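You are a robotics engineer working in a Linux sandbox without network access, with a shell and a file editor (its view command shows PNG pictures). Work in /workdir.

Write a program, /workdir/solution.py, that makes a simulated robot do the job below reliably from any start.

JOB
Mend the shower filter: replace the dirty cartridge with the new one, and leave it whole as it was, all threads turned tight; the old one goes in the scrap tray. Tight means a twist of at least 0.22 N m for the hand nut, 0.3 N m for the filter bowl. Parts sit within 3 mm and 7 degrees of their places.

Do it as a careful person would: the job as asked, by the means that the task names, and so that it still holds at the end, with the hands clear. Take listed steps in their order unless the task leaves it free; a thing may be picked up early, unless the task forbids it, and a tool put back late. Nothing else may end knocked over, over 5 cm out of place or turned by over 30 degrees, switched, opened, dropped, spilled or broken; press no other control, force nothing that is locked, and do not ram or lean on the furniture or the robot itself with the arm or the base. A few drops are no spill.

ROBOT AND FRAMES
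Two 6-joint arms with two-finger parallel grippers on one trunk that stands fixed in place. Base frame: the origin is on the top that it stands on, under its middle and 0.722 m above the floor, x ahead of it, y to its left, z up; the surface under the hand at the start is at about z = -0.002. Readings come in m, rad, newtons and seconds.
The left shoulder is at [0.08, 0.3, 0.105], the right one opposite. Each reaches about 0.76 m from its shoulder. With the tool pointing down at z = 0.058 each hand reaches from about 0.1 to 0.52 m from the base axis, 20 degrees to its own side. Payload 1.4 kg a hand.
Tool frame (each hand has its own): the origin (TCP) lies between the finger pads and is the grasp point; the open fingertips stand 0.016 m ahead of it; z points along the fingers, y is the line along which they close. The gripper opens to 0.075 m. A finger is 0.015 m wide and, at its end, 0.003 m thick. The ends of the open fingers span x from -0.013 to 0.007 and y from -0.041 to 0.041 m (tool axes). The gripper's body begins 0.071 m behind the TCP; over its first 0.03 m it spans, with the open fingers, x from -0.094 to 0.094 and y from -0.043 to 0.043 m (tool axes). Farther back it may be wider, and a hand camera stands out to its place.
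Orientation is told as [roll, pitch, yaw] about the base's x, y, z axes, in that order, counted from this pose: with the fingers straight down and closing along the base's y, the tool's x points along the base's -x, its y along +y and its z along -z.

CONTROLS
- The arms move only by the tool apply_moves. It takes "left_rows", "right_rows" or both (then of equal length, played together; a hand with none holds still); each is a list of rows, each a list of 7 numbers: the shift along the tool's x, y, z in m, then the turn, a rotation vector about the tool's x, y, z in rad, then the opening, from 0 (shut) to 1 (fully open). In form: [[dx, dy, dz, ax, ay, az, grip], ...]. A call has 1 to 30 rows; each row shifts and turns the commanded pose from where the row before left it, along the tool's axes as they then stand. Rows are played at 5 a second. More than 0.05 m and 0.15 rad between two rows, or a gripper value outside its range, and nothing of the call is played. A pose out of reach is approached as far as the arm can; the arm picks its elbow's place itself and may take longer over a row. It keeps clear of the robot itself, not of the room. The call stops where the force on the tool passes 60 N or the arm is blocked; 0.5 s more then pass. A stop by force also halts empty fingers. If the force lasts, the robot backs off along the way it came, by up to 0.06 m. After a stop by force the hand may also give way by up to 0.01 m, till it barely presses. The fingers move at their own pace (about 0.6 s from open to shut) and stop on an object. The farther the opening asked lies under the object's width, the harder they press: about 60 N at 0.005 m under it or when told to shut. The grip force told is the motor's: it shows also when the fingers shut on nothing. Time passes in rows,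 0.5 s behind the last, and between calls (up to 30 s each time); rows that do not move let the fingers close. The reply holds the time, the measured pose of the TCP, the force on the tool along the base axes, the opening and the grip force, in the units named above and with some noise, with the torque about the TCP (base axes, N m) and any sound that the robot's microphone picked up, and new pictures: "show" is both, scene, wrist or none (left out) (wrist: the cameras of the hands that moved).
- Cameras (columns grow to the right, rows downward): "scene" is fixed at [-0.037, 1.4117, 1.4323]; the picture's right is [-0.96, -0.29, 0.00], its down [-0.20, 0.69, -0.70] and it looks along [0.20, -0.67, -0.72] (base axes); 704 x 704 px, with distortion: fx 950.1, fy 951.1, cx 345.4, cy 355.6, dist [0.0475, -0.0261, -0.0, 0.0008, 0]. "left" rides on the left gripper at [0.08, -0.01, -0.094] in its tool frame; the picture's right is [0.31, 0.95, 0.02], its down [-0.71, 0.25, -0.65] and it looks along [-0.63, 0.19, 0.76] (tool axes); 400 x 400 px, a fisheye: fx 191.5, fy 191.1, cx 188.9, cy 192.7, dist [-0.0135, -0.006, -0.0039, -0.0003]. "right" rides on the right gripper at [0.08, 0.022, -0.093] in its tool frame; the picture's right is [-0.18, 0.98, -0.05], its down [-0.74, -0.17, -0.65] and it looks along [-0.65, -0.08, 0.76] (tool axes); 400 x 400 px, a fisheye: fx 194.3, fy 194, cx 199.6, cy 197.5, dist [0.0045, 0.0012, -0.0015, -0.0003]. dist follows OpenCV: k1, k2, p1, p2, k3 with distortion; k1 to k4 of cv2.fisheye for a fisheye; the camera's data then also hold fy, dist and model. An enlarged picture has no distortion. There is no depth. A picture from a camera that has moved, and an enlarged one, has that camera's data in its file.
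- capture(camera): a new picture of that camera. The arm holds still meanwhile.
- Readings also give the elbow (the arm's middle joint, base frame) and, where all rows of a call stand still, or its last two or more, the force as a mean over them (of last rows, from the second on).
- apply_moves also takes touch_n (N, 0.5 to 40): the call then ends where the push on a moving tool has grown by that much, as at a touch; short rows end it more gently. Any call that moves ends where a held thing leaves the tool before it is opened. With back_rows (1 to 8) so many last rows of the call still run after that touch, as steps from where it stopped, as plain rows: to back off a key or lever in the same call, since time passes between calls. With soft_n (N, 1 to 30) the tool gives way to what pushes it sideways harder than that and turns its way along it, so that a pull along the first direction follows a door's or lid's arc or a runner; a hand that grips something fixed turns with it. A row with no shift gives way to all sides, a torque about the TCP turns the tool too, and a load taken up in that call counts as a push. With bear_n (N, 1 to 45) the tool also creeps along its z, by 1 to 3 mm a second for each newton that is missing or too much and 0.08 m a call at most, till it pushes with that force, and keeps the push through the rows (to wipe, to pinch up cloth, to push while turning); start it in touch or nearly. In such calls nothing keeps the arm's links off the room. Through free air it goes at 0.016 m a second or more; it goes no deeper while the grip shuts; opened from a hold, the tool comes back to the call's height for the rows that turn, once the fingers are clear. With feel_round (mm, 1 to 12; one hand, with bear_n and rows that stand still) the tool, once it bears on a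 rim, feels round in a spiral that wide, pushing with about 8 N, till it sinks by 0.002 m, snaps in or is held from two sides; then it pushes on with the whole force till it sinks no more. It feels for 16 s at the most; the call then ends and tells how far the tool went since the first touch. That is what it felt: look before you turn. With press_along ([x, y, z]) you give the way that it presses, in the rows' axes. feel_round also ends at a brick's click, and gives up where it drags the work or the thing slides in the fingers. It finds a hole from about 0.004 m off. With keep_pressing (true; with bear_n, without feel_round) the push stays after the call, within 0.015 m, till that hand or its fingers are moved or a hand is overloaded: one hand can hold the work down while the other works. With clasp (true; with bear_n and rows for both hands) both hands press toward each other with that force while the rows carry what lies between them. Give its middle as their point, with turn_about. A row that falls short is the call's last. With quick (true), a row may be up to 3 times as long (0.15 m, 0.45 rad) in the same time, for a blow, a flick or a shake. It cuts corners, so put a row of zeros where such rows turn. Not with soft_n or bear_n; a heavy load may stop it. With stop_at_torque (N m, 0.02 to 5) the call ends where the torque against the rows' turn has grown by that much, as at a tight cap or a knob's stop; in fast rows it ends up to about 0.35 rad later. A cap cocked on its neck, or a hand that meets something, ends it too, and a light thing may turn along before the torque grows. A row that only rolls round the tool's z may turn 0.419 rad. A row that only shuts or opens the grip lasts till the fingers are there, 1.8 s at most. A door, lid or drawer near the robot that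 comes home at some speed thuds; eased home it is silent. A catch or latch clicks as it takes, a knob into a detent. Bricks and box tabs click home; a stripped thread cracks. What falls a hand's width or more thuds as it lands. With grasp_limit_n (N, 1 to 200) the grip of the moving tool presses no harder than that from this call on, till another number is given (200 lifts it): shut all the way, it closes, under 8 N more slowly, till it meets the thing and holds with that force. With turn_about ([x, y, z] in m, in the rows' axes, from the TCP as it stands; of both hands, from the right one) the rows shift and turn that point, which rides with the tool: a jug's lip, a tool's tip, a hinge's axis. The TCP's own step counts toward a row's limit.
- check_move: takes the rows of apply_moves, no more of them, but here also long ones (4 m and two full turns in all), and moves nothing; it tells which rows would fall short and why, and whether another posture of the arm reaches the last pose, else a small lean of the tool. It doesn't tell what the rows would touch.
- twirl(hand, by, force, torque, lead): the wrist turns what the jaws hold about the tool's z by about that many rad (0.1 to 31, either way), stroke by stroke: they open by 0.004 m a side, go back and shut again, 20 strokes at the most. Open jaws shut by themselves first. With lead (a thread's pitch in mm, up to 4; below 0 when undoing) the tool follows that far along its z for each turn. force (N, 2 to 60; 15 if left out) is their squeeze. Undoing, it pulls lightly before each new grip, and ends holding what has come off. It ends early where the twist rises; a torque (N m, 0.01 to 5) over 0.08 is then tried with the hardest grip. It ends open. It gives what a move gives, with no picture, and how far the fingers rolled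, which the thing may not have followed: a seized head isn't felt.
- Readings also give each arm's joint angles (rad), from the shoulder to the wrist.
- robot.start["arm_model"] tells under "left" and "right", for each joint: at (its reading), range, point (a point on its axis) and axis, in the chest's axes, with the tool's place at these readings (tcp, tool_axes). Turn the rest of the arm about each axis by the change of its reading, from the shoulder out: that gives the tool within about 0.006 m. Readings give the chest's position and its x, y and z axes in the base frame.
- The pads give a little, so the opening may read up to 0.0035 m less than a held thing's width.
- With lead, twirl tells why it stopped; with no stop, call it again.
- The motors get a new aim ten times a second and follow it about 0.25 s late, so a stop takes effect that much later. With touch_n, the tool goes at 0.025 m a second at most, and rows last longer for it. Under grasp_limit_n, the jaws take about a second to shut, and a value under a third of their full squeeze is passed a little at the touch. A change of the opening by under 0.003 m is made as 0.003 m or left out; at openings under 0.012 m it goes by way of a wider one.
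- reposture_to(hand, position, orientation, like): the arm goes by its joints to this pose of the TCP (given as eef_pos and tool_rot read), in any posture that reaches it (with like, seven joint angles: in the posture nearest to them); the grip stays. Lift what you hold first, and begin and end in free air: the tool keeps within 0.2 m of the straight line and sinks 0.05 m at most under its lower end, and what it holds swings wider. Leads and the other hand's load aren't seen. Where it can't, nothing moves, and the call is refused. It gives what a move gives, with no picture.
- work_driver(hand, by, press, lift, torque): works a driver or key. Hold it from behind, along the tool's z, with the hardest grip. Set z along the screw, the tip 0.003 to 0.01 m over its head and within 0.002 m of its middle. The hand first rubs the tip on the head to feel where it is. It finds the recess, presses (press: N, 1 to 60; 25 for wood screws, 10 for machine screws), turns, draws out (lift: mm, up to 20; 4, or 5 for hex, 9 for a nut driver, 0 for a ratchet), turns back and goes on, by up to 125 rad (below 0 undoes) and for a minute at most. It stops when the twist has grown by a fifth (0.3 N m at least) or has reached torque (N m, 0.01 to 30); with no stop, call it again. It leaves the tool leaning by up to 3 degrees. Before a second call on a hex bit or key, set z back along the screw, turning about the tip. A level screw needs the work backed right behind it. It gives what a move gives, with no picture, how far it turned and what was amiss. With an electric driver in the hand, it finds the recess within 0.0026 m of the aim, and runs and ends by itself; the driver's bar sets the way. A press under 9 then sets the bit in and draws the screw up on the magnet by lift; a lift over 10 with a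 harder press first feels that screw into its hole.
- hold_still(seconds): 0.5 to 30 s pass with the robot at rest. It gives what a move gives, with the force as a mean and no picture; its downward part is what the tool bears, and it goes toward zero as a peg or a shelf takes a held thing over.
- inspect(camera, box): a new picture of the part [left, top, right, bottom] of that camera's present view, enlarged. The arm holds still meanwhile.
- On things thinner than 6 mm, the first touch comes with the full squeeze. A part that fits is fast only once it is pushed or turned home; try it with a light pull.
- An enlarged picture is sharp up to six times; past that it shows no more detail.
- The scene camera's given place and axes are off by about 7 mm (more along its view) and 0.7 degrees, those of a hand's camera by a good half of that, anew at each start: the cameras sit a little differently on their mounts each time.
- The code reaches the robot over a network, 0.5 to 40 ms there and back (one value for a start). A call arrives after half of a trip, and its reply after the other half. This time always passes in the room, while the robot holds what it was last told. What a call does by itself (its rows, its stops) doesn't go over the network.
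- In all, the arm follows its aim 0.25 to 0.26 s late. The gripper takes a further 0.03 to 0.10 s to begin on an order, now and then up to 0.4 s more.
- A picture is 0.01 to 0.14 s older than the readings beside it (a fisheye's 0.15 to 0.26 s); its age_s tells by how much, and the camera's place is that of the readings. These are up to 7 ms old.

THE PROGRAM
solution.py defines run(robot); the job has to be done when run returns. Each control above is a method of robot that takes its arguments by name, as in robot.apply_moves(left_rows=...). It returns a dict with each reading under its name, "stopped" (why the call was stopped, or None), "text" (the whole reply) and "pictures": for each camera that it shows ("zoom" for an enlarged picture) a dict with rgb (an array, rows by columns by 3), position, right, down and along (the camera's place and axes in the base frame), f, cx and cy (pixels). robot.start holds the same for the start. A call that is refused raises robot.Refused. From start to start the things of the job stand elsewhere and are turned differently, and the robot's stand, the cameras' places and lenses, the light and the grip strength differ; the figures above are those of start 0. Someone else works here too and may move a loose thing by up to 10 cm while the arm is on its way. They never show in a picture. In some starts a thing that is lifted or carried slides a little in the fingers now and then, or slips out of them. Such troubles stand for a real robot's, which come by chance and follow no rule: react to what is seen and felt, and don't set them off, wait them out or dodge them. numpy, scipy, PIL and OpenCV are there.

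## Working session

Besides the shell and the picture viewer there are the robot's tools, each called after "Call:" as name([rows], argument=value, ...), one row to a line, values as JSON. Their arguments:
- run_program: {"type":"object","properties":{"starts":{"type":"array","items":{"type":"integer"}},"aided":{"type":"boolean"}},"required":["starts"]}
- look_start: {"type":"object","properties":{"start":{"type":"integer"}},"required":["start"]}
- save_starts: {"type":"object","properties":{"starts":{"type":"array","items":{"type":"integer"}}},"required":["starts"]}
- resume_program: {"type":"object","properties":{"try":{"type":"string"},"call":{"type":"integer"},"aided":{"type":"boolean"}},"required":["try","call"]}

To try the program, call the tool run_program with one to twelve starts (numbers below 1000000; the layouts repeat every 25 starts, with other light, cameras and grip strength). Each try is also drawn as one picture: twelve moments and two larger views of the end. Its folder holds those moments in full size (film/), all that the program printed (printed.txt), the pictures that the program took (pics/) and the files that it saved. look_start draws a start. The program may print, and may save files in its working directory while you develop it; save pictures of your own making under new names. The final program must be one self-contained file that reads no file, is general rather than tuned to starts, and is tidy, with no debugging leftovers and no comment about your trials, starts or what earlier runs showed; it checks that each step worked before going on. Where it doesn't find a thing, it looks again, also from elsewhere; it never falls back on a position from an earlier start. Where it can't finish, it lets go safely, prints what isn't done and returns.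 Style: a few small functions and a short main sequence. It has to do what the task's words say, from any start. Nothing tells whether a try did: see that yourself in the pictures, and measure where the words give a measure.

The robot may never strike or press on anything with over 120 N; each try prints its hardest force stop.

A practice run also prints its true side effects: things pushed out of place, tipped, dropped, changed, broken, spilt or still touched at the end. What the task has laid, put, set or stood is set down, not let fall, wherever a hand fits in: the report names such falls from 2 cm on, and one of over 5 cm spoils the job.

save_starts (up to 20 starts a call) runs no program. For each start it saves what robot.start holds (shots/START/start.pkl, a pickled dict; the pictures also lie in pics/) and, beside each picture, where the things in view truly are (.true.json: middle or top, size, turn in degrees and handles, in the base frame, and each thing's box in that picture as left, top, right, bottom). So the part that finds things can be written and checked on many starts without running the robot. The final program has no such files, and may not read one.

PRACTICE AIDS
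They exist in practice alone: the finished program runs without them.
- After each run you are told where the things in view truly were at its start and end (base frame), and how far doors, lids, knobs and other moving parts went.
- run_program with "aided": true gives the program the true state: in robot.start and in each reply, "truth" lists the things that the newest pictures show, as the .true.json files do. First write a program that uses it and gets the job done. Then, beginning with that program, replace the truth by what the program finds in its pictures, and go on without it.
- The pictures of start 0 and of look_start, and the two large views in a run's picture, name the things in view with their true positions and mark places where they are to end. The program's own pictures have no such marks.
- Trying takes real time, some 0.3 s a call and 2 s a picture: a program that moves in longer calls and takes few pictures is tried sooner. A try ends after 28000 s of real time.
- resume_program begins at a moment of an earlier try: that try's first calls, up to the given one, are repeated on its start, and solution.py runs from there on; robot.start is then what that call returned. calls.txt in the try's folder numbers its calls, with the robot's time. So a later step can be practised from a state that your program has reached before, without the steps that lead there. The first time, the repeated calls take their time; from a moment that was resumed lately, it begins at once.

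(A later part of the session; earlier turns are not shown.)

```bash
cd /workdir; sed -n 1,420p dev/final_v6.py
```

```text
"""Replace the dirty cartridge of the shower filter.

The arms first calibrate themselves from their hand cameras. The parts are then found by
fitting their outlines to pictures, taken off the rod, and put back round the new cartridge.
Lengths are in metres, angles in radians, and poses are 4 x 4 matrices in the base frame.
"""
import contextlib
import itertools
from dataclasses import dataclass, replace

import cv2
import numpy as np
from numpy.linalg import inv, norm
from scipy.ndimage import binary_fill_holes, binary_opening, gaussian_filter, label, maximum_filter
from scipy.spatial.transform import Rotation

UP = np.array([0.0, 0.0, 1.0])
FINGERS_DOWN = np.diag([-1.0, 1.0, -1.0])
PINCH = np.array([-0.001, 0.0, 0.011])  # where the pads hold a part, in the tool's frame


class Failed(Exception):
    """A step could not be done."""


class FellShort(Failed):
    """An arm ended a move early, at the end of its reach or to keep clear of the robot itself."""


# ---------------------------------------------------------------- geometry

def turn(vector):
    return cv2.Rodrigues(np.asarray(vector, float))[0]


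def frame(position=(0, 0, 0), axes=np.eye(3)):
    pose = np.eye(4)
    pose[:3, :3], pose[:3, 3] = axes, position
    return pose


def moved(pose, shift=(0, 0, 0), spin=(0, 0, 0)):
    """The pose shifted, and turned about its own origin, along the base axes."""
    return frame(pose[:3, 3] + shift, turn(spin) @ pose[:3, :3])


def gap(start, end):
    """The shift and spin, as six numbers, that take one pose to another."""
    spin = cv2.Rodrigues(end[:3, :3] @ start[:3, :3].T)[0].ravel()
    return np.r_[end[:3, 3] - start[:3, 3], spin]


def apply(pose, points):
    return np.asarray(points) @ pose[:3, :3].T + pose[:3, 3]


def unit(vectors):
    return vectors / (norm(vectors, axis=-1, keepdims=True) + 1e-12)


def squared_up(columns):
    return Rotation.from_matrix(np.transpose(columns)).as_matrix()


def bearing(vector):
    return np.arctan2(vector[1], vector[0])


def heading(angle):
    return np.array([np.cos(angle), np.sin(angle), 0.0])


def apart(first, second):
    """The distance between points as seen from above."""
    return norm((first - second)[..., :2], axis=-1)


def at_height(point, height):
    return np.r_[point[:2], height]


# ---------------------------------------------------------------- cameras

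class View:
    """A picture with the lens and pose of the camera that took it."""

    def __init__(self, picture):
        self.rgb = picture["rgb"]
        self.focal = np.array([picture["f"], picture.get("fy", picture["f"])])
        self.centre = np.array([picture["cx"], picture["cy"]]) - 0.5
        self.fisheye = picture.get("model") == "fisheye"
        self.bulge = np.r_[1.0, picture.get("dist", [])[:4 if self.fisheye else 2]][::-1]
        axes = squared_up([picture[name] for name in ("right", "down", "along")])
        self.pose = frame(picture["position"], axes)
        self.shades = cv2.GaussianBlur(self.rgb / np.float32(255), (0, 0), 0.6)
        self.tool = self.opening = None

    def pixels(self, points):
        local = apply(inv(self.pose), points)
        off_axis = norm(local[..., :2], axis=-1, keepdims=True) + 1e-12
        angle = np.minimum(np.arctan2(off_axis, local[..., 2:]), 1.5)
        radius = angle if self.fisheye else np.tan(np.minimum(angle, 1.1))
        radius = radius * np.polyval(self.bulge, radius ** 2)
        return self.centre + self.focal * local[..., :2] * radius / off_axis

    def rays(self, pixels):
        """Unit directions in the camera's own axes."""
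        flat = (np.asarray(pixels) - self.centre) / self.focal
        radius = seen = norm(flat, axis=-1, keepdims=True)
        for _ in range(6):
            radius = seen / np.polyval(self.bulge, radius ** 2)
        angle = radius if self.fisheye else np.arctan(radius)
        return np.concatenate([unit(flat) * np.sin(angle), np.cos(angle)], axis=-1)

    def shows(self, pixels):
        side = len(self.rgb)
        inside = (np.abs(pixels - (side - 1) / 2) < side / 2 - 2).all(axis=-1)
        return inside & (norm(pixels - self.centre, axis=-1) < side / 2) if self.fisheye else inside

    def hides(self, points, load=0.0):
        """Which of the points lie behind the hand's own fingers, or behind a load of that radius."""
        if self.tool is None:
            return np.zeros(len(points), bool)
        eye, points = apply(inv(self.tool), self.pose[:3, 3]), apply(inv(self.tool), points)
        depth = np.minimum(np.arange(0.07, 0.16, 0.004)[:, None], norm(points - eye, axis=1))
        x, y, z = (eye + unit(points - eye) * depth[..., None]).T
        back, beside = 0.018 - z, np.abs(y) - self.opening / 2
        finger = (back > 0) & (x < 0.009) & (x > -0.008 - 0.7 * back)
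        finger &= (beside > -0.002) & (beside < 0.007 + 0.45 * back)
        return (finger | (norm([x, y, back], axis=0) < load)).any(axis=1)

    def box(self, points, margin):
        """The square of the picture that shows the points with a margin round them."""
        side, pixels = len(self.rgb), self.pixels(points)
        margin *= self.focal[0] / norm(points.mean(axis=0) - self.pose[:3, 3])
        half = np.clip(np.ptp(pixels, axis=0).max() / 2 + margin, side / 14, side / 3.5)
        middle = np.clip((pixels.min(axis=0) + pixels.max(axis=0)) / 2, half, side - half)
        return [int(edge) for edge in (*(middle - half), *(middle + half))]


# ---------------------------------------------------------------- arms

class Arm:
    """One arm, moved in true poses: the errors of its readings and its friction are made up for."""

    LONGEST_ROW = (0.049, 0.149)
    TRAIL = np.array([4, 8, 9, 7, 5, 5]) * 1e-3     # how far a moving joint trails its command
    STIFFNESS = np.array([80, 80, 80, 10, 10, 10])  # N m for each radian between command and joint
    PLAY = np.array([3, 0, 0, 0, 1.3, 0.6]) * 1e-3  # half the free play that gravity leaves
    # The errors: 6 joint zeros, 6 sags per metre of lever, the camera's shift and spin, the base's shift.
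    USUAL_ERRORS = np.r_[[0] * 6, 0, 14, 10, 8, 60, 0, [0] * 9] * 1e-3
    ERROR_SIZES = np.r_[15, 15, 15, 50, 50, 50, 0, 5, 5, 8, 15, 0, [0.4] * 3, [5] * 3, [10] * 3] * 1e-3

    def __init__(self, robot, side):
        self.robot, self.side = robot, side
        model, chest = robot.start["arm_model"][side], np.array(robot.start["chest position"])
        real = np.ptp(model["range"], axis=1) > 0
        self.zero, self.limits = np.array(model["at"])[real], np.array(model["range"])[real].T
        self.axes = unit(np.array(model["axis"])[real])
        self.pivots = np.array(model["point"])[real] + chest
        self.zero_pose = frame(model["tcp"] + chest, squared_up(model["tool_axes"]))
        self.base = self.pivots[0] * [1, 1, 0]
        self.errors, self.slack, self.motors = self.USUAL_ERRORS, np.zeros(6), self.zero
        self.grip, self.views, self.held, self.grasp = 1.0, [], None, None
        self.note(robot.start)
        self.command, self.aim, self.lead = self.read_pose, self.pose, np.zeros(6)
        self.lens = View(robot.start["pictures"][side])
        self.mount = inv(self.read_pose) @ self.lens.pose

    def chain(self, joints):
        """The tool's pose at these joint angles, and its Jacobian."""
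        link, axes, pivots = np.eye(4), [], []
        for axis, pivot, angle in zip(self.axes, self.pivots, joints - self.zero):
            axes.append(link[:3, :3] @ axis)
            pivots.append(apply(link, pivot))
            spin = turn(axis * angle)
            link = link @ frame(pivot - spin @ pivot, spin)
        tool = link @ self.zero_pose
        return tool, np.c_[np.cross(axes, tool[:3, 3] - pivots), axes].T

    def joints_for(self, pose, guess=None):
        joints = self.motors if guess is None else guess
        for _ in range(40):
            tool, jacobian = self.chain(joints)
            miss = gap(tool, pose)
            if norm(miss) < 2e-5:
                break
            step = np.linalg.solve(jacobian.T @ jacobian + 1e-5 * np.eye(6), jacobian.T @ miss)
            joints = np.clip(joints + step / max(1, 3 * np.abs(step).max()), *self.limits)
        return joints

    def misreading(self, motors):
        """How far the joints stand from their readings, play apart."""
        return self.errors[:6] - self.errors[6:12] * self.chain(motors)[1][2]

    def true_pose(self, motors, slack=0.0):
        return frame(self.errors[18:]) @ self.chain(motors + self.misreading(motors) - slack)[0]

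    def camera_mount(self):
        return frame(self.errors[12:15], turn(self.errors[15:18])) @ self.mount

    def note(self, reply, way=()):
        """Take in a reply; way holds the motor angles that were aimed at on the way there."""
        self.reply = reply
        axes = Rotation.from_euler("xyz", self.reading("tool_rot")).as_matrix() @ FINGERS_DOWN
        self.read_pose = frame(self.reading("eef_pos"), axes)
        now = self.joints_for(self.read_pose, way[-1] if len(way) else None)
        last_run = now - self.motors
        for motors in way:
            last_run = np.where(np.abs(now - motors) > 0.03, now - motors, last_run)
        self.motors, self.slack = now, np.clip(self.slack + last_run, -self.PLAY, self.PLAY)
        self.pose = self.true_pose(self.motors, self.slack)
        if self.held:
            self.held.pose = self.pose @ self.grasp

    def reading(self, name):
        return np.array(self.reply[f"{self.side}_{name}"])

    def motors_for(self, pose, guess=None):
        joints = self.joints_for(moved(pose, -self.errors[18:]), guess)
        return joints - self.misreading(joints - self.errors[:6])

    def reaches(self, pose):
        motors = self.motors_for(pose, self.zero)
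        spare = min((motors - self.limits[0]).min(), (self.limits[1] - motors).min())
        return spare > 0.03 and norm(gap(self.true_pose(motors), pose)) < 1e-3

    def stance(self, point, lean, swing=0.0):
        """A pose with level jaws at the point, the fingers leaning away from the arm, then swung about z."""
        facing = bearing(point - self.base) + swing
        return frame(point, turn(UP * facing) @ turn([0, -lean, 0]) @ FINGERS_DOWN) @ frame(-PINCH)

    @property
    def swing(self):
        outward = turn(UP * bearing(apply(self.aim, PINCH) - self.base))
        return bearing(np.cross(self.aim[:3, 1], UP) @ outward)

    def raised(self, pose, rise):
        """The pose raised, and leaning outward as little as the wrist needs there."""
        across = heading(bearing(pose[:3, 3] - self.base) - np.pi / 2)
        for lean in np.arange(0, 1.3, 0.1):
            if self.reaches(moved(pose, UP * rise, across * lean)):
                return moved(pose, UP * rise, across * lean)
        raise Failed(f"the {self.side} arm does not reach there")

    def arc(self, start, end):
        """Poses from start to end, as the joints would go by themselves."""
        first, last = self.motors_for(start, self.zero), self.motors_for(end, self.zero)
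        count = int(max(np.abs(last - first).max() / 0.09, norm(gap(start, end)[:3]) / 0.025)) + 2
        return [self.true_pose(motors) for motors in np.linspace(first, last, count)]

    def play(self, commands, way=(), **options):
        """Send commanded poses as rows, rounded as the robot rounds them; tells if a torque ended it."""
        for first in range(0, len(commands), 30):
            rows, sent = [], self.command
            for command in commands[first:first + 30]:
                step = gap(sent, command).reshape(2, 3) @ sent[:3, :3]
                shift, spin = (step / max(1, *(norm(step, axis=1) / self.LONGEST_ROW))).round(4)
                sent = sent @ frame(shift, turn(spin))
                rows.append([*shift.tolist(), *spin.tolist(), self.grip])
            try:
                reply = self.robot.apply_moves(**{f"{self.side}_rows": rows}, **options)
            except self.robot.Refused as refusal:
                raise Failed(f"a move of the {self.side} arm was refused") from refusal
            self.note(reply, way[first:first + 30])
            self.command, stopped = sent, reply["stopped"]
            if stopped or "out of reach" in reply["text"]:
                self.command, self.aim, self.lead = self.read_pose, self.pose, np.zeros(6)
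                if not stopped:
                    raise FellShort(f"the {self.side} arm did not get to where it was sent")
                if "torque" not in stopped:
                    raise Failed(f"the {self.side} arm was {stopped.split(';')[0]}")
                return True
        return False

    def anchor(self):
        """In free air, give the robot the commanded pose outright, so that both count from there."""
        angles = Rotation.from_matrix(self.command[:3, :3] @ FINGERS_DOWN).as_euler("xyz")
        with contextlib.suppress(self.robot.Refused):
            self.note(self.robot.reposture_to(hand=self.side, position=self.command[:3, 3].tolist(),
                                              orientation=angles.tolist(), like=self.reading("joint angles").tolist()))

    def command_for(self, motors, press=0.0):
        """Each joint's command leads by what the joint trails, and by what it yields to press and load."""
        load = self.held.weight if self.held else 0.0
        return self.chain(motors + self.lead + (load - press) * self.chain(motors)[1][2] / self.STIFFNESS)[0]

    def excess_load(self):
        """The newtons that are not allowed for, as told by how far the arm hangs below its aim."""
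        return (self.aim[2, 3] - self.pose[2, 3]) / (self.chain(self.motors)[1][2] ** 2 / self.STIFFNESS).sum()

    def move(self, *poses, speed=0.15, press=0.0, rest=0, **options):
        """Go through the poses in straight lines, pressing down with so many newtons."""
        way, commands, most = [self.motors_for(self.aim)], [], self.TRAIL + self.PLAY
        for pose in poses:
            shift, spin = gap(self.aim, pose).reshape(2, 3)
            count = int(max(norm(shift) * 5 / speed, norm(spin) / 0.11)) + 1
            for share in np.arange(1, count + 1) / count:
                way.append(self.motors_for(moved(self.aim, share * shift, share * spin), way[-1]))
                self.lead = np.clip(self.lead + 4 * (way[-1] - way[-2]),
                                    np.minimum(-most, 0.8 * self.lead), np.maximum(most, 0.8 * self.lead))
                commands.append(self.command_for(way[-1], press))
            self.aim = pose
        return self.play(commands + commands[-1:] * rest, way[1:], **options)

    def settle(self, within=0.001, point=PINCH, tries=5):
        """In free air, correct the command till a point of the tool is where it is aimed."""
        wanted = self.motors_for(self.aim)
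        for _ in range(tries):
            if norm((apply(self.aim, point) - apply(self.pose, point)) * [1, 1, 0.6]) < within:
                return True
            short = wanted + self.slack - self.motors
            ahead = np.sign(short)
            least = np.where(np.abs(short) > 0.0015, 0.5 * self.TRAIL + self.PLAY, -np.inf)
            self.lead = ahead * np.clip(ahead * self.lead + 0.6 * np.abs(short), least, 5 * self.TRAIL)
            self.play([self.command_for(wanted)])
        return False

    def jaws(self, width, force=200):
        """Open or shut the fingers; tells the opening that they come to."""
        self.grip = float(min(width / 0.075, 1))
        self.play([self.command], grasp_limit_n=force)
        return self.reading("gripper_width")

    def look(self, at=None, margin=0.008):
        """The hand camera's whole view, or an enlargement of one thing."""
        camera = self.pose @ self.camera_mount()
        if at is None:
            view = View(self.robot.capture(camera=self.side)["pictures"][self.side])
        else:
            self.lens.pose = camera
            box = self.lens.box(at.outline(camera[:3, 3])[0], margin)
            view = View(self.robot.inspect(camera=self.side, box=box)["pictures"]["zoom"])
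        view.pose, view.motors, view.slack = camera, self.motors, self.slack
        view.tool, view.opening = self.pose, self.reading("gripper_width")
        return view


# ---------------------------------------------------------------- fitting outlines

@dataclass(eq=False)
class Thing:
    """A thing made of drums (radius, bottom, top) and of chains of straight edges."""
    name: str
    drums: tuple = ()
    bore: float = 0.0
    colour: tuple = ()
    chains: tuple = ()
    level: float = 0.0    # the height of its place above the filter's seat
    pinch: float = 0.009  # how far below its top it is held
    weight: float = 0.2   # N
    pitch: float = 0.0    # of its thread
    twist: float = 0.0    # the reading in N m, friction included, at which it is surely tight
    pose: np.ndarray = None
    scale: float = 1.0

    @property
    def height(self):
        return self.scale * self.drums[-1][2] if self.drums else 0.0

    @property
    def radius(self):
        return self.scale * (max(self.drums)[0] if self.drums else np.abs(self.chains).max())

    @property
    def width(self):
        """Its thickness where it is held."""
        return 2 * self.scale * self.drums[-1][0]

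    @property
    def tilt(self):
        """The spin that takes upright to its axis."""
        return unit(np.cross(UP, self.pose[:3, 2])) * np.arccos(np.clip(self.pose[2, 2], -1, 1))

    def at(self, share, beyond=0.0):
        """The point of its axis at this share of its height, and so far beyond."""
        return apply(self.pose, UP * (self.height * share + beyond))

    def placed(self, middle, axes=np.eye(3)):
        """A copy of it with its middle there."""
        return replace(self, pose=frame(middle, axes) @ frame(-UP * self.height / 2))

    def outline(self, eye):
        """Points and tangents of the edges that are seen from eye."""
        eye = apply(inv(self.pose), eye) / self.scale
        points, tangents = [], []
        for chain in map(np.array, self.chains):
            for start, end in zip(chain, chain[1:]):
                count = min(int(norm(end - start) / 0.002) + 2, 25)
                points += list(np.linspace(start, end, count + 2)[1:-1])
                tangents += [unit(end - start)] * count
        out = np.array([heading(angle) for angle in np.arange(0, 2 * np.pi, 0.14)])
        if self.bore:
            for level in (0, self.drums[-1][2]):
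                points += list(self.bore * out[::2] + UP * level)
                tangents += list(np.cross(UP, out[::2]))
        for radius, bottom, top in self.drums:
            near = out @ eye > radius
            for level, seen in ((bottom, near | (eye[2] < bottom)), (top, near | (eye[2] > top))):
                points += list(radius * out[seen] + UP * level)
                tangents += list(np.cross(UP, out[seen]))
            aside = np.arccos(min(radius / norm(eye[:2]), 1))
            for side, level in itertools.product((-aside, aside), np.arange(bottom + 0.002, top, 0.003)):
                points.append(radius * heading(bearing(eye) + side) + UP * level)
                tangents.append(UP)
        points, tangents = np.array(points), np.array(tangents)
        sight = points + unit(eye - points) * np.arange(0.001, 0.08, 0.002)[:, None, None]
        hidden = np.zeros(len(points), bool)
        for radius, bottom, top in self.drums:
            between = (sight[..., 2] > bottom) & (sight[..., 2] < top)
            hidden |= (between & (norm(sight[..., :2], axis=-1) < radius - 2e-4)).any(axis=0)
        return apply(self.pose, points[~hidden] * self.scale), tangents[~hidden] @ self.pose[:3, :3].T


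def sample(image, pixels):
    return cv2.remap(image, pixels.astype(np.float32), None, cv2.INTER_LINEAR, borderMode=cv2.BORDER_REPLICATE)


def nearby_edges(thing, view, reach):
    """For each point of the outline: how far across it the picture's best edges lie, how clear
```

```bash
cd /workdir; sed -n 420,880p dev/final_v6.py
```

```text
    """For each point of the outline: how far across it the picture's best edges lie, how clear
    they are, how it moves across with the thing's shift, spin and scale, and a pixel's size."""
    eye = view.pose[:3, 3]
    points, tangents = thing.outline(eye)
    across = unit(np.cross(points - eye, tangents))
    grain = np.maximum(norm(points - eye, axis=1) / view.focal[0], 2e-4)
    offsets = np.linspace(-1, 1, 81) * np.maximum(reach, 3 * grain)[:, None]
    line = points[:, None] + offsets[..., None] * across[:, None]
    pixels = view.pixels(line)
    along = unit(view.pixels(line + 1e-4 * tangents[:, None]) - pixels)
    right, down = ((sample(view.shades, pixels + step) - sample(view.shades, pixels - step)) / 2 for step in np.eye(2))
    crossing = norm(right * along[..., 1:] - down * along[..., :1], axis=-1)
    askew = norm(right * along[..., :1] + down * along[..., 1:], axis=-1)
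    before, here, after = crossing[:, :-2], crossing[:, 1:-1], crossing[:, 2:]
    clear = (crossing ** 2 / (crossing ** 2 + 6 * askew ** 2 + 0.016 ** 2))[:, 1:-1]
    clear *= (here > before) & (here >= after)
    places = offsets[:, 1:-1] + offsets[:, 41:42] * (after - before) / (4 * here - 2 * before - 2 * after + 1e-9)
    best = np.arange(len(points))[:, None], np.argsort(-clear, axis=1)[:, :4]
    lever = points - thing.at(0.5)
    slopes = np.c_[across, np.cross(lever, across), (lever * across).sum(axis=1)]
    shown = view.shows(pixels[:, 40])
    due = (shown | (not view.fisheye)) & ~view.hides(points)  # an enlargement has to show all of the thing
    return places[best][due], (clear[best] * shown[:, None])[due], slopes[due], grain[due]


def fit(thing, views, shift=0.003, spin=(0.03, 0.03, 0), growth=0.0):
    """Move the thing's outline onto the edges in the views; tells the share of it that is found.

    shift, spin and growth tell how unsure its pose and its scale are beforehand."""
    doubt = np.r_[np.ones(3) * shift, spin, growth]
    middle, scale = frame(thing.at(0.5), thing.pose[:3, :3]), thing.scale
    chance, change = np.random.default_rng(0), np.zeros(7)
    for reach, count in ((2.5 * np.max(shift) + 0.002, 60), (0.003, 1), (0.002, 1)):
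        found = [nearby_edges(thing, view, reach) for view in views]
        places, clear, slopes, grain = (np.concatenate(column) for column in zip(*found))
        slopes, points = slopes * doubt, np.arange(len(grain))
        steps = chance.normal(size=(count, 7)) * np.linspace(0, 1.3, count)[:, None]
        for width in np.geomspace(reach / 4, 0.0004, 12):
            allowed = np.maximum(width, 0.8 * grain)
            misses = (places - (steps @ slopes.T)[..., None]) / allowed[:, None]
            agrees = clear / (1 + misses ** 2)
            edge = agrees.argmax(axis=2)
            weights = agrees.max(axis=2) ** 2 / (3 * allowed) ** 2
            weighted = slopes.T * weights[:, None]
            pull = weighted @ places[points, edge][..., None] - change[:, None]
            steps = np.linalg.solve(weighted @ slopes + np.eye(7), pull)[..., 0]
        support = agrees.max(axis=2).sum(axis=1)
        change += steps[(support - ((change + steps) ** 2).sum(axis=1)).argmax()]
        thing.scale = scale * (1 + change[6] * growth)
        thing.pose = moved(middle, *(change * doubt)[:6].reshape(2, 3)) @ frame(-UP * thing.height / 2)
    return support.max() / (len(grain) + 10)


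# ---------------------------------------------------------------- self-calibration

# The edges of an open finger that stand against the background, in the tool's frame, in mm.
FINGER = [[(6.2, 37.5, 12.6), (6.2, 39.75, 12.6), (6.2, 44.5, -13.8), (7, 60.05, -53)],
          [(-10.9, 37.5, 8), (-48.4, 37.5, -45)]]


def find_mount(arm):
    """Correct the camera's place on the hand by where it sees the open fingers."""
    chains = [np.array(chain) * [1, side, 1] / 1000 for chain in FINGER for side in (1, -1)]
    fingers = Thing("fingers", pose=frame(), chains=chains)
    for view in arm.views:
        view.pose, view.tool = arm.mount, None
    fit(fingers, arm.views, shift=0.004, spin=(0.005, 0.005, 0.005))
    arm.mount = inv(fingers.pose) @ arm.mount


def shared_sights(views):
    """Features seen in two views, as the two views' numbers and the ray in each."""
    sift = cv2.SIFT_create(contrastThreshold=0.02, enable_precise_upscale=True)
    found = [sift.detectAndCompute(cv2.cvtColor(v.rgb, cv2.COLOR_RGB2GRAY), None) for v in views]
    spots = [np.array([key.pt for key in keys]) for keys, _ in found]
    marks = [np.sqrt(mark / mark.sum(axis=1, keepdims=True)) for _, mark in found]
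    sights = []
    for i, j in itertools.combinations(range(len(views)), 2):
        unlike = 1 - marks[i] @ marks[j].T
        best, second = np.partition(unlike, 1, axis=1)[:, :2].T
        here, there = spots[i], spots[j][unlike.argmin(axis=1)]
        good = (best < 0.45 * second) & (norm(here - there, axis=1) > 4)
        good &= views[i].shows(here) & views[j].shows(there)
        sights.append((np.full(good.sum(), i), np.full(good.sum(), j),
                       views[i].rays(here[good]), views[j].rays(there[good])))
    return [np.concatenate(column) for column in zip(*sights)]


def calibrate(arms):
    """Find the arms' errors that make the rays to each shared feature meet; tells if they do."""
    first, second, first_rays, second_rays = shared_sights([view for arm in arms for view in arm.views])

    def misses(scaled):
        for arm, share in zip(arms, np.split(scaled, len(arms))):
            arm.errors = arm.USUAL_ERRORS + share * arm.ERROR_SIZES
            for view in arm.views:
                view.tool = arm.true_pose(view.motors, view.slack)
                view.pose = view.tool @ arm.camera_mount()
        poses = np.array([view.pose for arm in arms for view in arm.views])
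        baseline = unit(poses[first, :3, 3] - poses[second, :3, 3])
        a = np.cross(baseline, np.einsum("nij,nj->ni", poses[first, :3, :3], first_rays))
        b = np.cross(baseline, np.einsum("nij,nj->ni", poses[second, :3, :3], second_rays))
        return (np.cross(a, b) * baseline).sum(axis=1) / norm(np.c_[a, b], axis=1)

    nudges = np.eye(len(arms) * len(Arm.ERROR_SIZES))
    scaled = np.zeros(len(nudges))
    for tolerance in np.r_[np.geomspace(0.05, 0.003, 8), [0.003] * 4]:
        miss = misses(scaled)
        slope = np.array([misses(scaled + 1e-3 * nudge) - miss for nudge in nudges]) * 1e3
        weighted = slope / (1 + (miss / tolerance) ** 2) ** 2 / 0.005 ** 2
        scaled -= np.linalg.solve(weighted @ slope.T + nudges, weighted @ miss + scaled)
    miss = misses(scaled)
    for arm in arms:
        arm.aim = arm.pose = arm.true_pose(arm.motors, arm.slack)
    return np.median(np.abs(miss)) < 0.004


# Bearing toward the other arm, reach, height, lean, swing and roll of the views from above the work.
SURVEY = [(-0.35, 0.24, 0.22, 0.50, 0.0, 0), (-0.45, 0.25, 0.23, 0.70, 0.8, 0), (-0.10, 0.38, 0.33, 1.15, 0.4, 0),
          (0.00, 0.18, 0.21, 0.40, 0.0, 0), (0.10, 0.26, 0.23, 0.80, 0.9, 0), (0.30, 0.23, 0.29, 1.00, 0.0, 0),
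          (0.40, 0.26, 0.23, 0.75, -0.8, 0), (0.55, 0.39, 0.31, 1.10, -0.3, 0), (0.60, 0.20, 0.21, 0.45, 0.4, 0),
          (0.80, 0.32, 0.22, 0.55, 0.1, 0), (0.85, 0.26, 0.23, 0.80, -0.9, 0), (0.90, 0.28, 0.22, 0.40, 0, -1.5),
          (0.40, 0.24, 0.22, 0.40, 0, -1.5), (-0.10, 0.24, 0.22, 0.40, 0, -1.5), (-0.60, 0.24, 0.22, 0.40, 0, -0.6),
          (-0.70, 0.24, 0.22, 0.40, 0, 1.5), (-0.10, 0.24, 0.22, 0.40, 0, 1.5), (0.45, 0.28, 0.22, 0.40, 0, 1.5)]


def survey(bench, arm):
    """Rise, and take pictures of the work from all round."""
    inward, views = -np.sign(arm.base[1]), []
    make_way(bench, arm)
    arm.move(arm.raised(arm.aim, max(0.23 - arm.aim[2, 3], 0)))
    arm.anchor()
    for toward, reach, height, lean, swing, roll in SURVEY:
        spot = arm.base + heading(inward * toward) * reach + UP * height
        pose = arm.stance(spot, lean, inward * swing) @ frame(axes=turn(-UP * inward * roll))
        arm.move(*([pose] if views else arm.arc(arm.aim, pose)), rest=2)
        views.append(arm.look())
    return views


def wake(bench):
    """Calibrate the arms on their first pictures and on a survey each."""
    for arm in bench.arms:
        arm.views = [arm.look()]
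    for _ in range(2):
        for arm in bench.arms:
            arm.views += survey(bench, arm)
            find_mount(arm)
        if calibrate(bench.arms):
            return
    raise Failed("the hand cameras' pictures do not agree with each other")


# ---------------------------------------------------------------- the bench

WOOD, BLUE = (205, 180, 150), (75, 115, 180)
CARTRIDGE = [(0.0215, 0, 0.036)]
BOWL = [(0.033, 0, 0.010), (0.0318, 0.0928, 0.094), (0.0166, 0.099, 0.1143)]
CRADLE_BLOCK = np.array([(22, 39), (39, 39), (39, 22), (46, 22), (46, 46), (22, 46), (22, 39)]) / 1000
MAT_TO_CRADLE = np.array([0, -0.195, 0])
SEAT = 0.032       # the height of the cartridge's seat above the board
COLLAR = 0.009     # the height of the bowl's thread above that seat
ROD_LEDGE = 0.072  # the height above that seat at which the rod's thread begins
ROD = [(0.0035, COLLAR, ROD_LEDGE), (0.0036, ROD_LEDGE, 0.082), (0.0026, 0.082, 0.083)]
REACH = 0.46       # how far from its base an arm works with the fingers down
# Points on the outside of an open hand, in the tool's frame: rings round body and wrist, then fingers and camera.
HAND = np.array([radius * heading(angle) + (x, 0, z) for angle in np.arange(0, 6.2, 0.39)
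                 for radius, x, z in [(0.05, 0, -0.071), (0.095, 0, -0.071),
                                      (0.05, -0.044, -0.13), (0.06, -0.05, -0.17), (0.06, -0.044, -0.24)]]
                + [(x, side * y, z) for side in (1, -1)
                   for x, y, z in [(0, 0.02, 0.016), (0, 0.041, 0.016), (0, 0.047, -0.015), (0, 0.061, -0.05),
                                   (-0.05, 0.05, -0.045), (0.105, 0.025, -0.095)]])


def rectangle(across, along, level=0.0):
    return [(x * across / 2, y * along / 2, level) for x, y in ((1, 1), (1, -1), (-1, -1), (-1, 1), (1, 1))]


class Bench:
    """The two arms and the things of the job, at their usual sizes till they have been seen."""

    def __init__(self, robot):
        self.arms = [Arm(robot, "right"), Arm(robot, "left")]
        self.worker = self.found_at = None  # the arm that works on the filter, and how that stood at first
        self.bowl = Thing("filter bowl", BOWL, colour=BLUE, pinch=0.005, weight=1.8, pitch=0.002, twist=0.6)
        self.nut = Thing("hand nut", [(0.0131, 0, 0.011)], 0.0036, (190, 50, 35),
                         level=0.075, pinch=0.003, pitch=0.00125, twist=0.5)
        self.block = Thing("carbon block", [(0.0212, 0, 0.005), (0.0212, 0.005, 0.025), (0.0212, 0.025, 0.03)],
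                           0.0045, (75, 75, 80), level=0.045)
        self.spacer = Thing("spacer disc", [(0.0235, 0, 0.009)], 0.0045, BLUE, level=0.036, pinch=0.0015)
        self.dirty = Thing("dirty cartridge", CARTRIDGE, 0.0045, (165, 105, 50))
        self.new = Thing("new cartridge", CARTRIDGE, 0.0045, (235, 230, 228))
        self.head = Thing("filter head", [(0.0336, -0.016, 0), (0.028, 0, COLLAR), *ROD])
        self.filter = Thing("filter", [(radius, low + SEAT, high + SEAT) for radius, low, high in BOWL], colour=BLUE,
                            chains=[rectangle(0.0728, 0.0728, 0.0155)], pinch=0.005, weight=9)
        self.cradle = Thing("cradle", chains=[[(*corner, 0.0065) for corner in CRADLE_BLOCK * sides]
                                              for sides in itertools.product((1, -1), repeat=2)])
        self.tray = Thing("scrap tray", [(0.06, 0, 0.022)], colour=(170, 60, 55))
        self.mat = Thing("mat", colour=(160, 185, 170), chains=[rectangle(0.183, 0.1935)])
        self.parts = [self.bowl, self.nut, self.block, self.spacer, self.dirty, self.new]

    @property
    def top(self):
        """The height of the board."""
        return self.mat.pose[2, 3]

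    def off_board(self, points):
        """How far the points lie outside the board, or outside the arms' common ground till that is known."""
        if self.mat.pose is None:
            return (np.abs(points[..., :2] - (0.3, 0)) - (0.1, 0.45)).max(axis=-1)
        local = apply(inv(self.mat.pose), points)[..., :2] / self.mat.scale
        return (np.abs(local - (0, -0.27)) - (0.113, 0.387)).max(axis=-1)

    def off_leaflet(self, points):
        """How far the points keep from the leaflet, which leans on its stand behind the mat."""
        if self.mat.pose is None:
            return np.ones(points.shape[:-1])
        across, along, height = np.moveaxis(apply(inv(self.mat.pose), points), -1, 0)
        return np.max([0.15 + height / 2 - across, -0.13 - along, height - 0.27], axis=0)

    def standing(self, but=None):
        """The things whose places are known."""
        things = (*self.parts, self.head, self.filter, self.tray)
        return [thing for thing in things if thing.pose is not None and thing is not but]

    def home(self, part):
        """The pose of the part's place in the filter."""
        return self.head.pose @ frame(UP * part.level * self.head.scale)

    def on_rod(self, part, within=0.008):
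        return self.head.pose is not None and norm(apply(inv(self.head.pose), part.at(0.5))[:2]) < within

    def clearance(self, points, things):
        """How far the points keep from the leaflet and from the things, each taken as an upright drum."""
        least = self.off_leaflet(points).min()
        for thing in things:
            middle, lying = thing.at(0.5), norm(thing.pose[:2, 2])
            beside = apart(points, middle) - thing.radius - lying * thing.height / 3
            above = points[:, 2] - max(thing.at(0)[2], thing.at(1)[2]) - lying * thing.radius
            least = min(least, np.maximum(beside, above).min())
        return least

    def crowding(self, arm, pose):
        """By how much a hand at work lacks room beside other things, the table, the trunk and the upper arms."""
        points = apply(pose, HAND)
        others = [thing for thing in self.standing(arm.held) if apart(thing.at(0.8), apply(pose, PINCH)) > 0.025]
        room = (self.clearance(points, others), points[HAND[:, 2] < -0.06, 2].min() - self.top + 0.012,
                *(apart(points, post).min() - 0.07 for post in (0 * UP, *(each.base for each in self.arms))))
        return sum(max(0.02 - each, 0) for each in room)

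    def free_spot(self, part, *arms, reach=REACH - 0.02):
        """A place on the board where these arms have room: best on the mat, or midway for a handover."""
        across, along = np.mgrid[-0.075:0.08:0.0075, -0.58:0.08:0.0075].reshape(2, -1)
        spots = apply(self.mat.pose, np.c_[across, along, 0 * along] * self.mat.scale)
        on_mat = apply(self.mat.pose, (0.05, 0.07, 0) if part is self.bowl else (-0.06, -0.06, 0))
        cost = 0.05 * apart(spots, on_mat if len(set(arms)) == 1 else (0.25, 0, 0))
        for other in self.standing(part):
            room = 0.145 if self.bowl in (part, other) else {self.head: 0.13, self.tray: 0.12}.get(other, 0.08)
            cost += np.maximum(room - apart(spots, other.at(0.5)), 0)
        for arm in arms:
            cost += 3 * np.abs(apart(spots, arm.base) - np.clip(apart(spots, arm.base), 0.22, reach))
        return spots[cost.argmin()]


# ---------------------------------------------------------------- finding things

FOUND = 0.4  # the share of its outline that shows where a thing truly is
CELL = 0.004


def colour_map(bench, thing, height, views, least=2):
    """A grid at this height, and how like the thing's colour each cell is that at least so many views show."""
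    x, y = np.mgrid[0.08:0.54:CELL, -0.64:0.64:CELL]
    points, total, count = np.dstack([x, y, 0 * x + height]), 0, 0
    for view in views:
        pixels = view.pixels(points)
        seen = view.shows(pixels) & (norm(points - view.pose[:3, 3], axis=-1) < 0.5)
        seen[seen] = ~view.hides(points[seen], 0.032)
        total, count = total + seen[..., None] * np.log(sample(view.shades, pixels) + 0.08), count + seen
    shades, hue_first = total / np.maximum(count, 1)[..., None], np.eye(3) - 0.2
    shades = (shades - np.median(shades[(count >= least) & (bench.off_board(points) < 0)], axis=0)) @ hue_first
    wanted = np.log(np.add(thing.colour, 20) / np.add(WOOD, 20)) @ hue_first
    strong = np.interp(shades @ wanted / (wanted @ wanted), (0.2, 0.7), (0, 1))
    return points, (count >= least) * strong * np.interp(unit(shades) @ unit(wanted), (0.6, 0.9), (0, 1))


def likely_places(bench, thing, height):
    """Where the surveys show a patch of the thing's colour and size, the likeliest first."""
    score, size = 0, thing.radius / CELL
    for arm in bench.arms:
        points, like = colour_map(bench, thing, height, arm.views)
        score = np.maximum(score, gaussian_filter(like, 0.5 * size) - gaussian_filter(like, 1.6 * size))
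    peaks = (score == maximum_filter(score, 13)) & (score > 0.08) & (bench.off_leaflet(points) > -0.01)
    score *= np.interp(bench.off_board(points), (0.02, 0.1), (1, 0.5))
    for other in bench.standing(thing):
        score *= np.where(apart(points, other.at(0.5)) < other.radius, 0.5, 1)
    return points[peaks][np.argsort(-score[peaks])[:6]]


def guesses(bench, thing, height):
    """Copies of the thing where it should be or may have fallen, then where its colour shows in new pictures."""
    if thing.pose is None:
        yield from map(thing.placed, likely_places(bench, thing, height)[:3])
    else:
        yield replace(thing)
        if thing in bench.parts and bench.head.pose is not None:
            yield replace(thing, pose=bench.home(thing))
    for _ in range(2):
        for arm in bench.arms:
            arm.views = survey(bench, arm)
        yield from map(thing.placed, likely_places(bench, thing, height))


def scattered(thing):
    """Copies of the thing, at its place and in a spiral round it."""
    return [replace(thing, pose=moved(thing.pose, heading(2.4 * n) * 0.006 * np.sqrt(n))) for n in range(20)]


def best_fit(trials, views, shift, spin, growth=0.005):
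    """Fit each of the trials; tells the share found of the best one, and that one."""
    shares = []
    for trial in trials:
        fit(trial, views, shift, spin, growth)
        shares.append(fit(trial, views, 0.002, np.minimum(spin, 0.05), growth))
    return max(shares), trials[np.argmax(shares)]


def look_round(bench, arm, thing, above=None, enlarged=True):
    """Pictures of the thing from three sides, with the fingers just over it or above that height."""
    away = thing.at(0.5) - arm.base
    over = arm.base + heading(bearing(away)) * max(norm(away[:2]), 0.21) + UP * ((above or thing.at(1)[2]) + 0.03)
    views = []
    for swing in (0.9, -0.9, 0):
        with contextlib.suppress(FellShort):
            travel(bench, arm, arm.stance(over, 0.1, swing))
        views.append(arm.look(thing if enlarged else None, 0.016))
    return views


def arm_for(bench, point, wanted=None):
    """The wanted arm, or else the worker, if it reaches the point; otherwise the nearer arm."""
    wanted = wanted or bench.worker
    if wanted and apart(point, wanted.base) < REACH:
        return wanted
    return min(bench.arms, key=lambda arm: apart(point, arm.base))


def locate(bench, part, wanted=None):
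    """Find how and where the part stands or lies; tells the arm that is over it."""
    tilts = [0 * UP] + [heading(0.57 * n) * np.pi / 2 for n in range(11)] + [heading(1.05 * n) * 0.4 for n in range(6)]
    for guess in guesses(bench, part, bench.top + min(part.height / 2, part.radius)):
        arm = arm_for(bench, guess.at(0.5), wanted)
        views = look_round(bench, arm, guess)
        share, best = best_fit([guess], views, 0.004, (0.04, 0.04, 0))
        for _ in range(3):
            if share < 1.4 * FOUND and not bench.on_rod(guess):
                trials = scattered(best) + [part.placed(best.at(0.5), turn(tilt)) for tilt in tilts]
                share, best = best_fit(trials, views, 0.008, (0.2, 0.2, 0.2))
        if share > 1.1 * FOUND:
            part.pose, part.scale = best.pose, best.scale
            return arm
    raise Failed(f"the {part.name} is not to be seen")


def find_filter(bench):
    """Find the closed filter, which tells the size of all its parts and the arm that works on it."""
    for guess in guesses(bench, bench.filter, 0.138):
        arm, best = arm_for(bench, guess.at(0.5)), guess.placed(at_height(guess.at(0.5), 0.082), guess.pose[:3, :3])
        best = best_fit(scattered(best), look_round(bench, arm, best, enlarged=False), 0.008, (0.05, 0.05, 0), 0)[1]
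        trials = [replace(best, pose=best.pose @ frame(axes=turn(UP * yaw))) for yaw in np.arange(-0.8, 0.8, 0.16)]
        share, best = best_fit(trials, look_round(bench, arm, best), 0.003, (0.05, 0.05, 0.08), 0.02)
        if share > FOUND:
            bench.worker, bench.filter.pose = arm, best.pose
            for thing in (bench.filter, bench.head, bench.cradle, bench.mat, *bench.parts):
                thing.scale = best.scale
            return
    raise Failed("the filter is not to be seen")


def find_mat(bench):
    """Find the mat, by its colour or beside the filter; it tells how the board lies."""
    foot, mat = bench.filter.at(0), bench.mat
    for guess in guesses(bench, mat, foot[2]):
        trials = [mat.placed(middle, turn(UP * yaw)) for yaw in np.arange(-0.3, 0.31, 0.075)
                  for middle in (guess.at(0), foot - turn(UP * yaw) @ MAT_TO_CRADLE * mat.scale)]
        views = min(bench.arms, key=lambda arm: apart(guess.at(0), arm.base)).views
        for _ in range(2):
            best = best_fit(trials, views, (0.007, 0.007, 0.004), (0.01, 0.01, 0.04))[1]
            trials = scattered(best)
        if best_fit([best], bench.worker.views + [bench.worker.look()], 0.004, (0.01, 0.01, 0.02))[0] > 1.1 * FOUND:
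            mat.pose = best.pose
            return
    raise Failed("the mat is not to be seen")


def find_cradle(bench):
    """Measure the place of the cradle, of which the filter hides a good part."""
    cradle = bench.cradle
    cradle.pose = bench.mat.pose @ frame(MAT_TO_CRADLE * cradle.scale)
    views = look_round(bench, bench.worker, cradle, bench.filter.at(1)[2])
    trials = [replace(cradle, pose=cradle.pose @ frame((*shift, 0)))
              for shift in itertools.product((0, -0.007, 0.007), repeat=2)]
    share, best = best_fit(trials, views, (0.003, 0.003, 0.002), (0.005, 0.005, 0.02), 0)
    if share < FOUND / 2:
        raise Failed("the cradle is not to be seen")
    cradle.pose = best.pose


def see_tray(bench, guess, views):
    """Take the tray's middle from the patch of its colour nearest to the guess; tells if there is one."""
    points, like = colour_map(bench, guess, bench.top + 0.012, views, 1)
    patches, count = label(binary_opening(binary_fill_holes(gaussian_filter(like, 1) > 0.4), iterations=3))
    for patch in sorted((points[patches == n + 1] for n in range(count)), key=lambda p: apart(p, guess.at(0)).mean()):
        middle, sides, _ = cv2.minAreaRect(np.float32(patch[:, :2]))
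        if 0.07 < min(sides) and max(sides) < 0.15 and apart(at_height(middle, 0), guess.at(0)) < 0.13:
            bench.tray.pose = frame(at_height(middle, bench.top))
            return True
    return False


def find_tray(bench, wanted=None):
    for guess in guesses(bench, bench.tray, bench.top + 0.012):
        arm = arm_for(bench, guess.at(0), wanted)
        if see_tray(bench, guess, look_round(bench, arm, guess, 0.11, enlarged=False)):
            return
    raise Failed("the scrap tray is not to be seen")


def find_rod(bench, level):
    """Measure where the end of the rod is that stands out above this level."""
    head = bench.head
    foot = max(level, 0.06)
    drums = [(radius, max(bottom - foot, 0), top - foot) for radius, bottom, top in head.drums if top > foot]
    rod = replace(head, name="rod", drums=drums, pose=head.pose @ frame(UP * foot * head.scale))
    if best_fit([rod], look_round(bench, bench.worker, rod), (0.003, 0.003, 0.0015), (0, 0, 0), 0)[0] < FOUND:
        raise Failed("the rod is not to be seen")
    head.pose = moved(head.pose, rod.at(1) - head.at(1))


# ---------------------------------------------------------------- carrying parts

def travel(bench, arm, goal):
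    """Go to the goal or to just above it, no higher than is needed to clear everything."""
    make_way(bench, arm)
    arm.move(*way_over(bench, arm, goal), rest=2)
    arm.anchor()


def way_over(bench, arm, goal):
    bulk = HAND
    if arm.held:
        rim = [arm.held.radius * heading(angle) for angle in np.arange(0, 6.2, 0.52)]
        bulk = np.r_[HAND, apply(arm.grasp, rim)]
    for floor in np.arange(0.075, 0.2, 0.02):
        way = arm.arc(*[arm.raised(end, max(floor - apply(end, bulk)[:, 2].min(), 0)) for end in (arm.aim, goal)])
        if min(bench.clearance(apply(pose, bulk), bench.standing(arm.held)) for pose in way) > 0.018:
            break
    return way


def make_way(bench, working=None):
```

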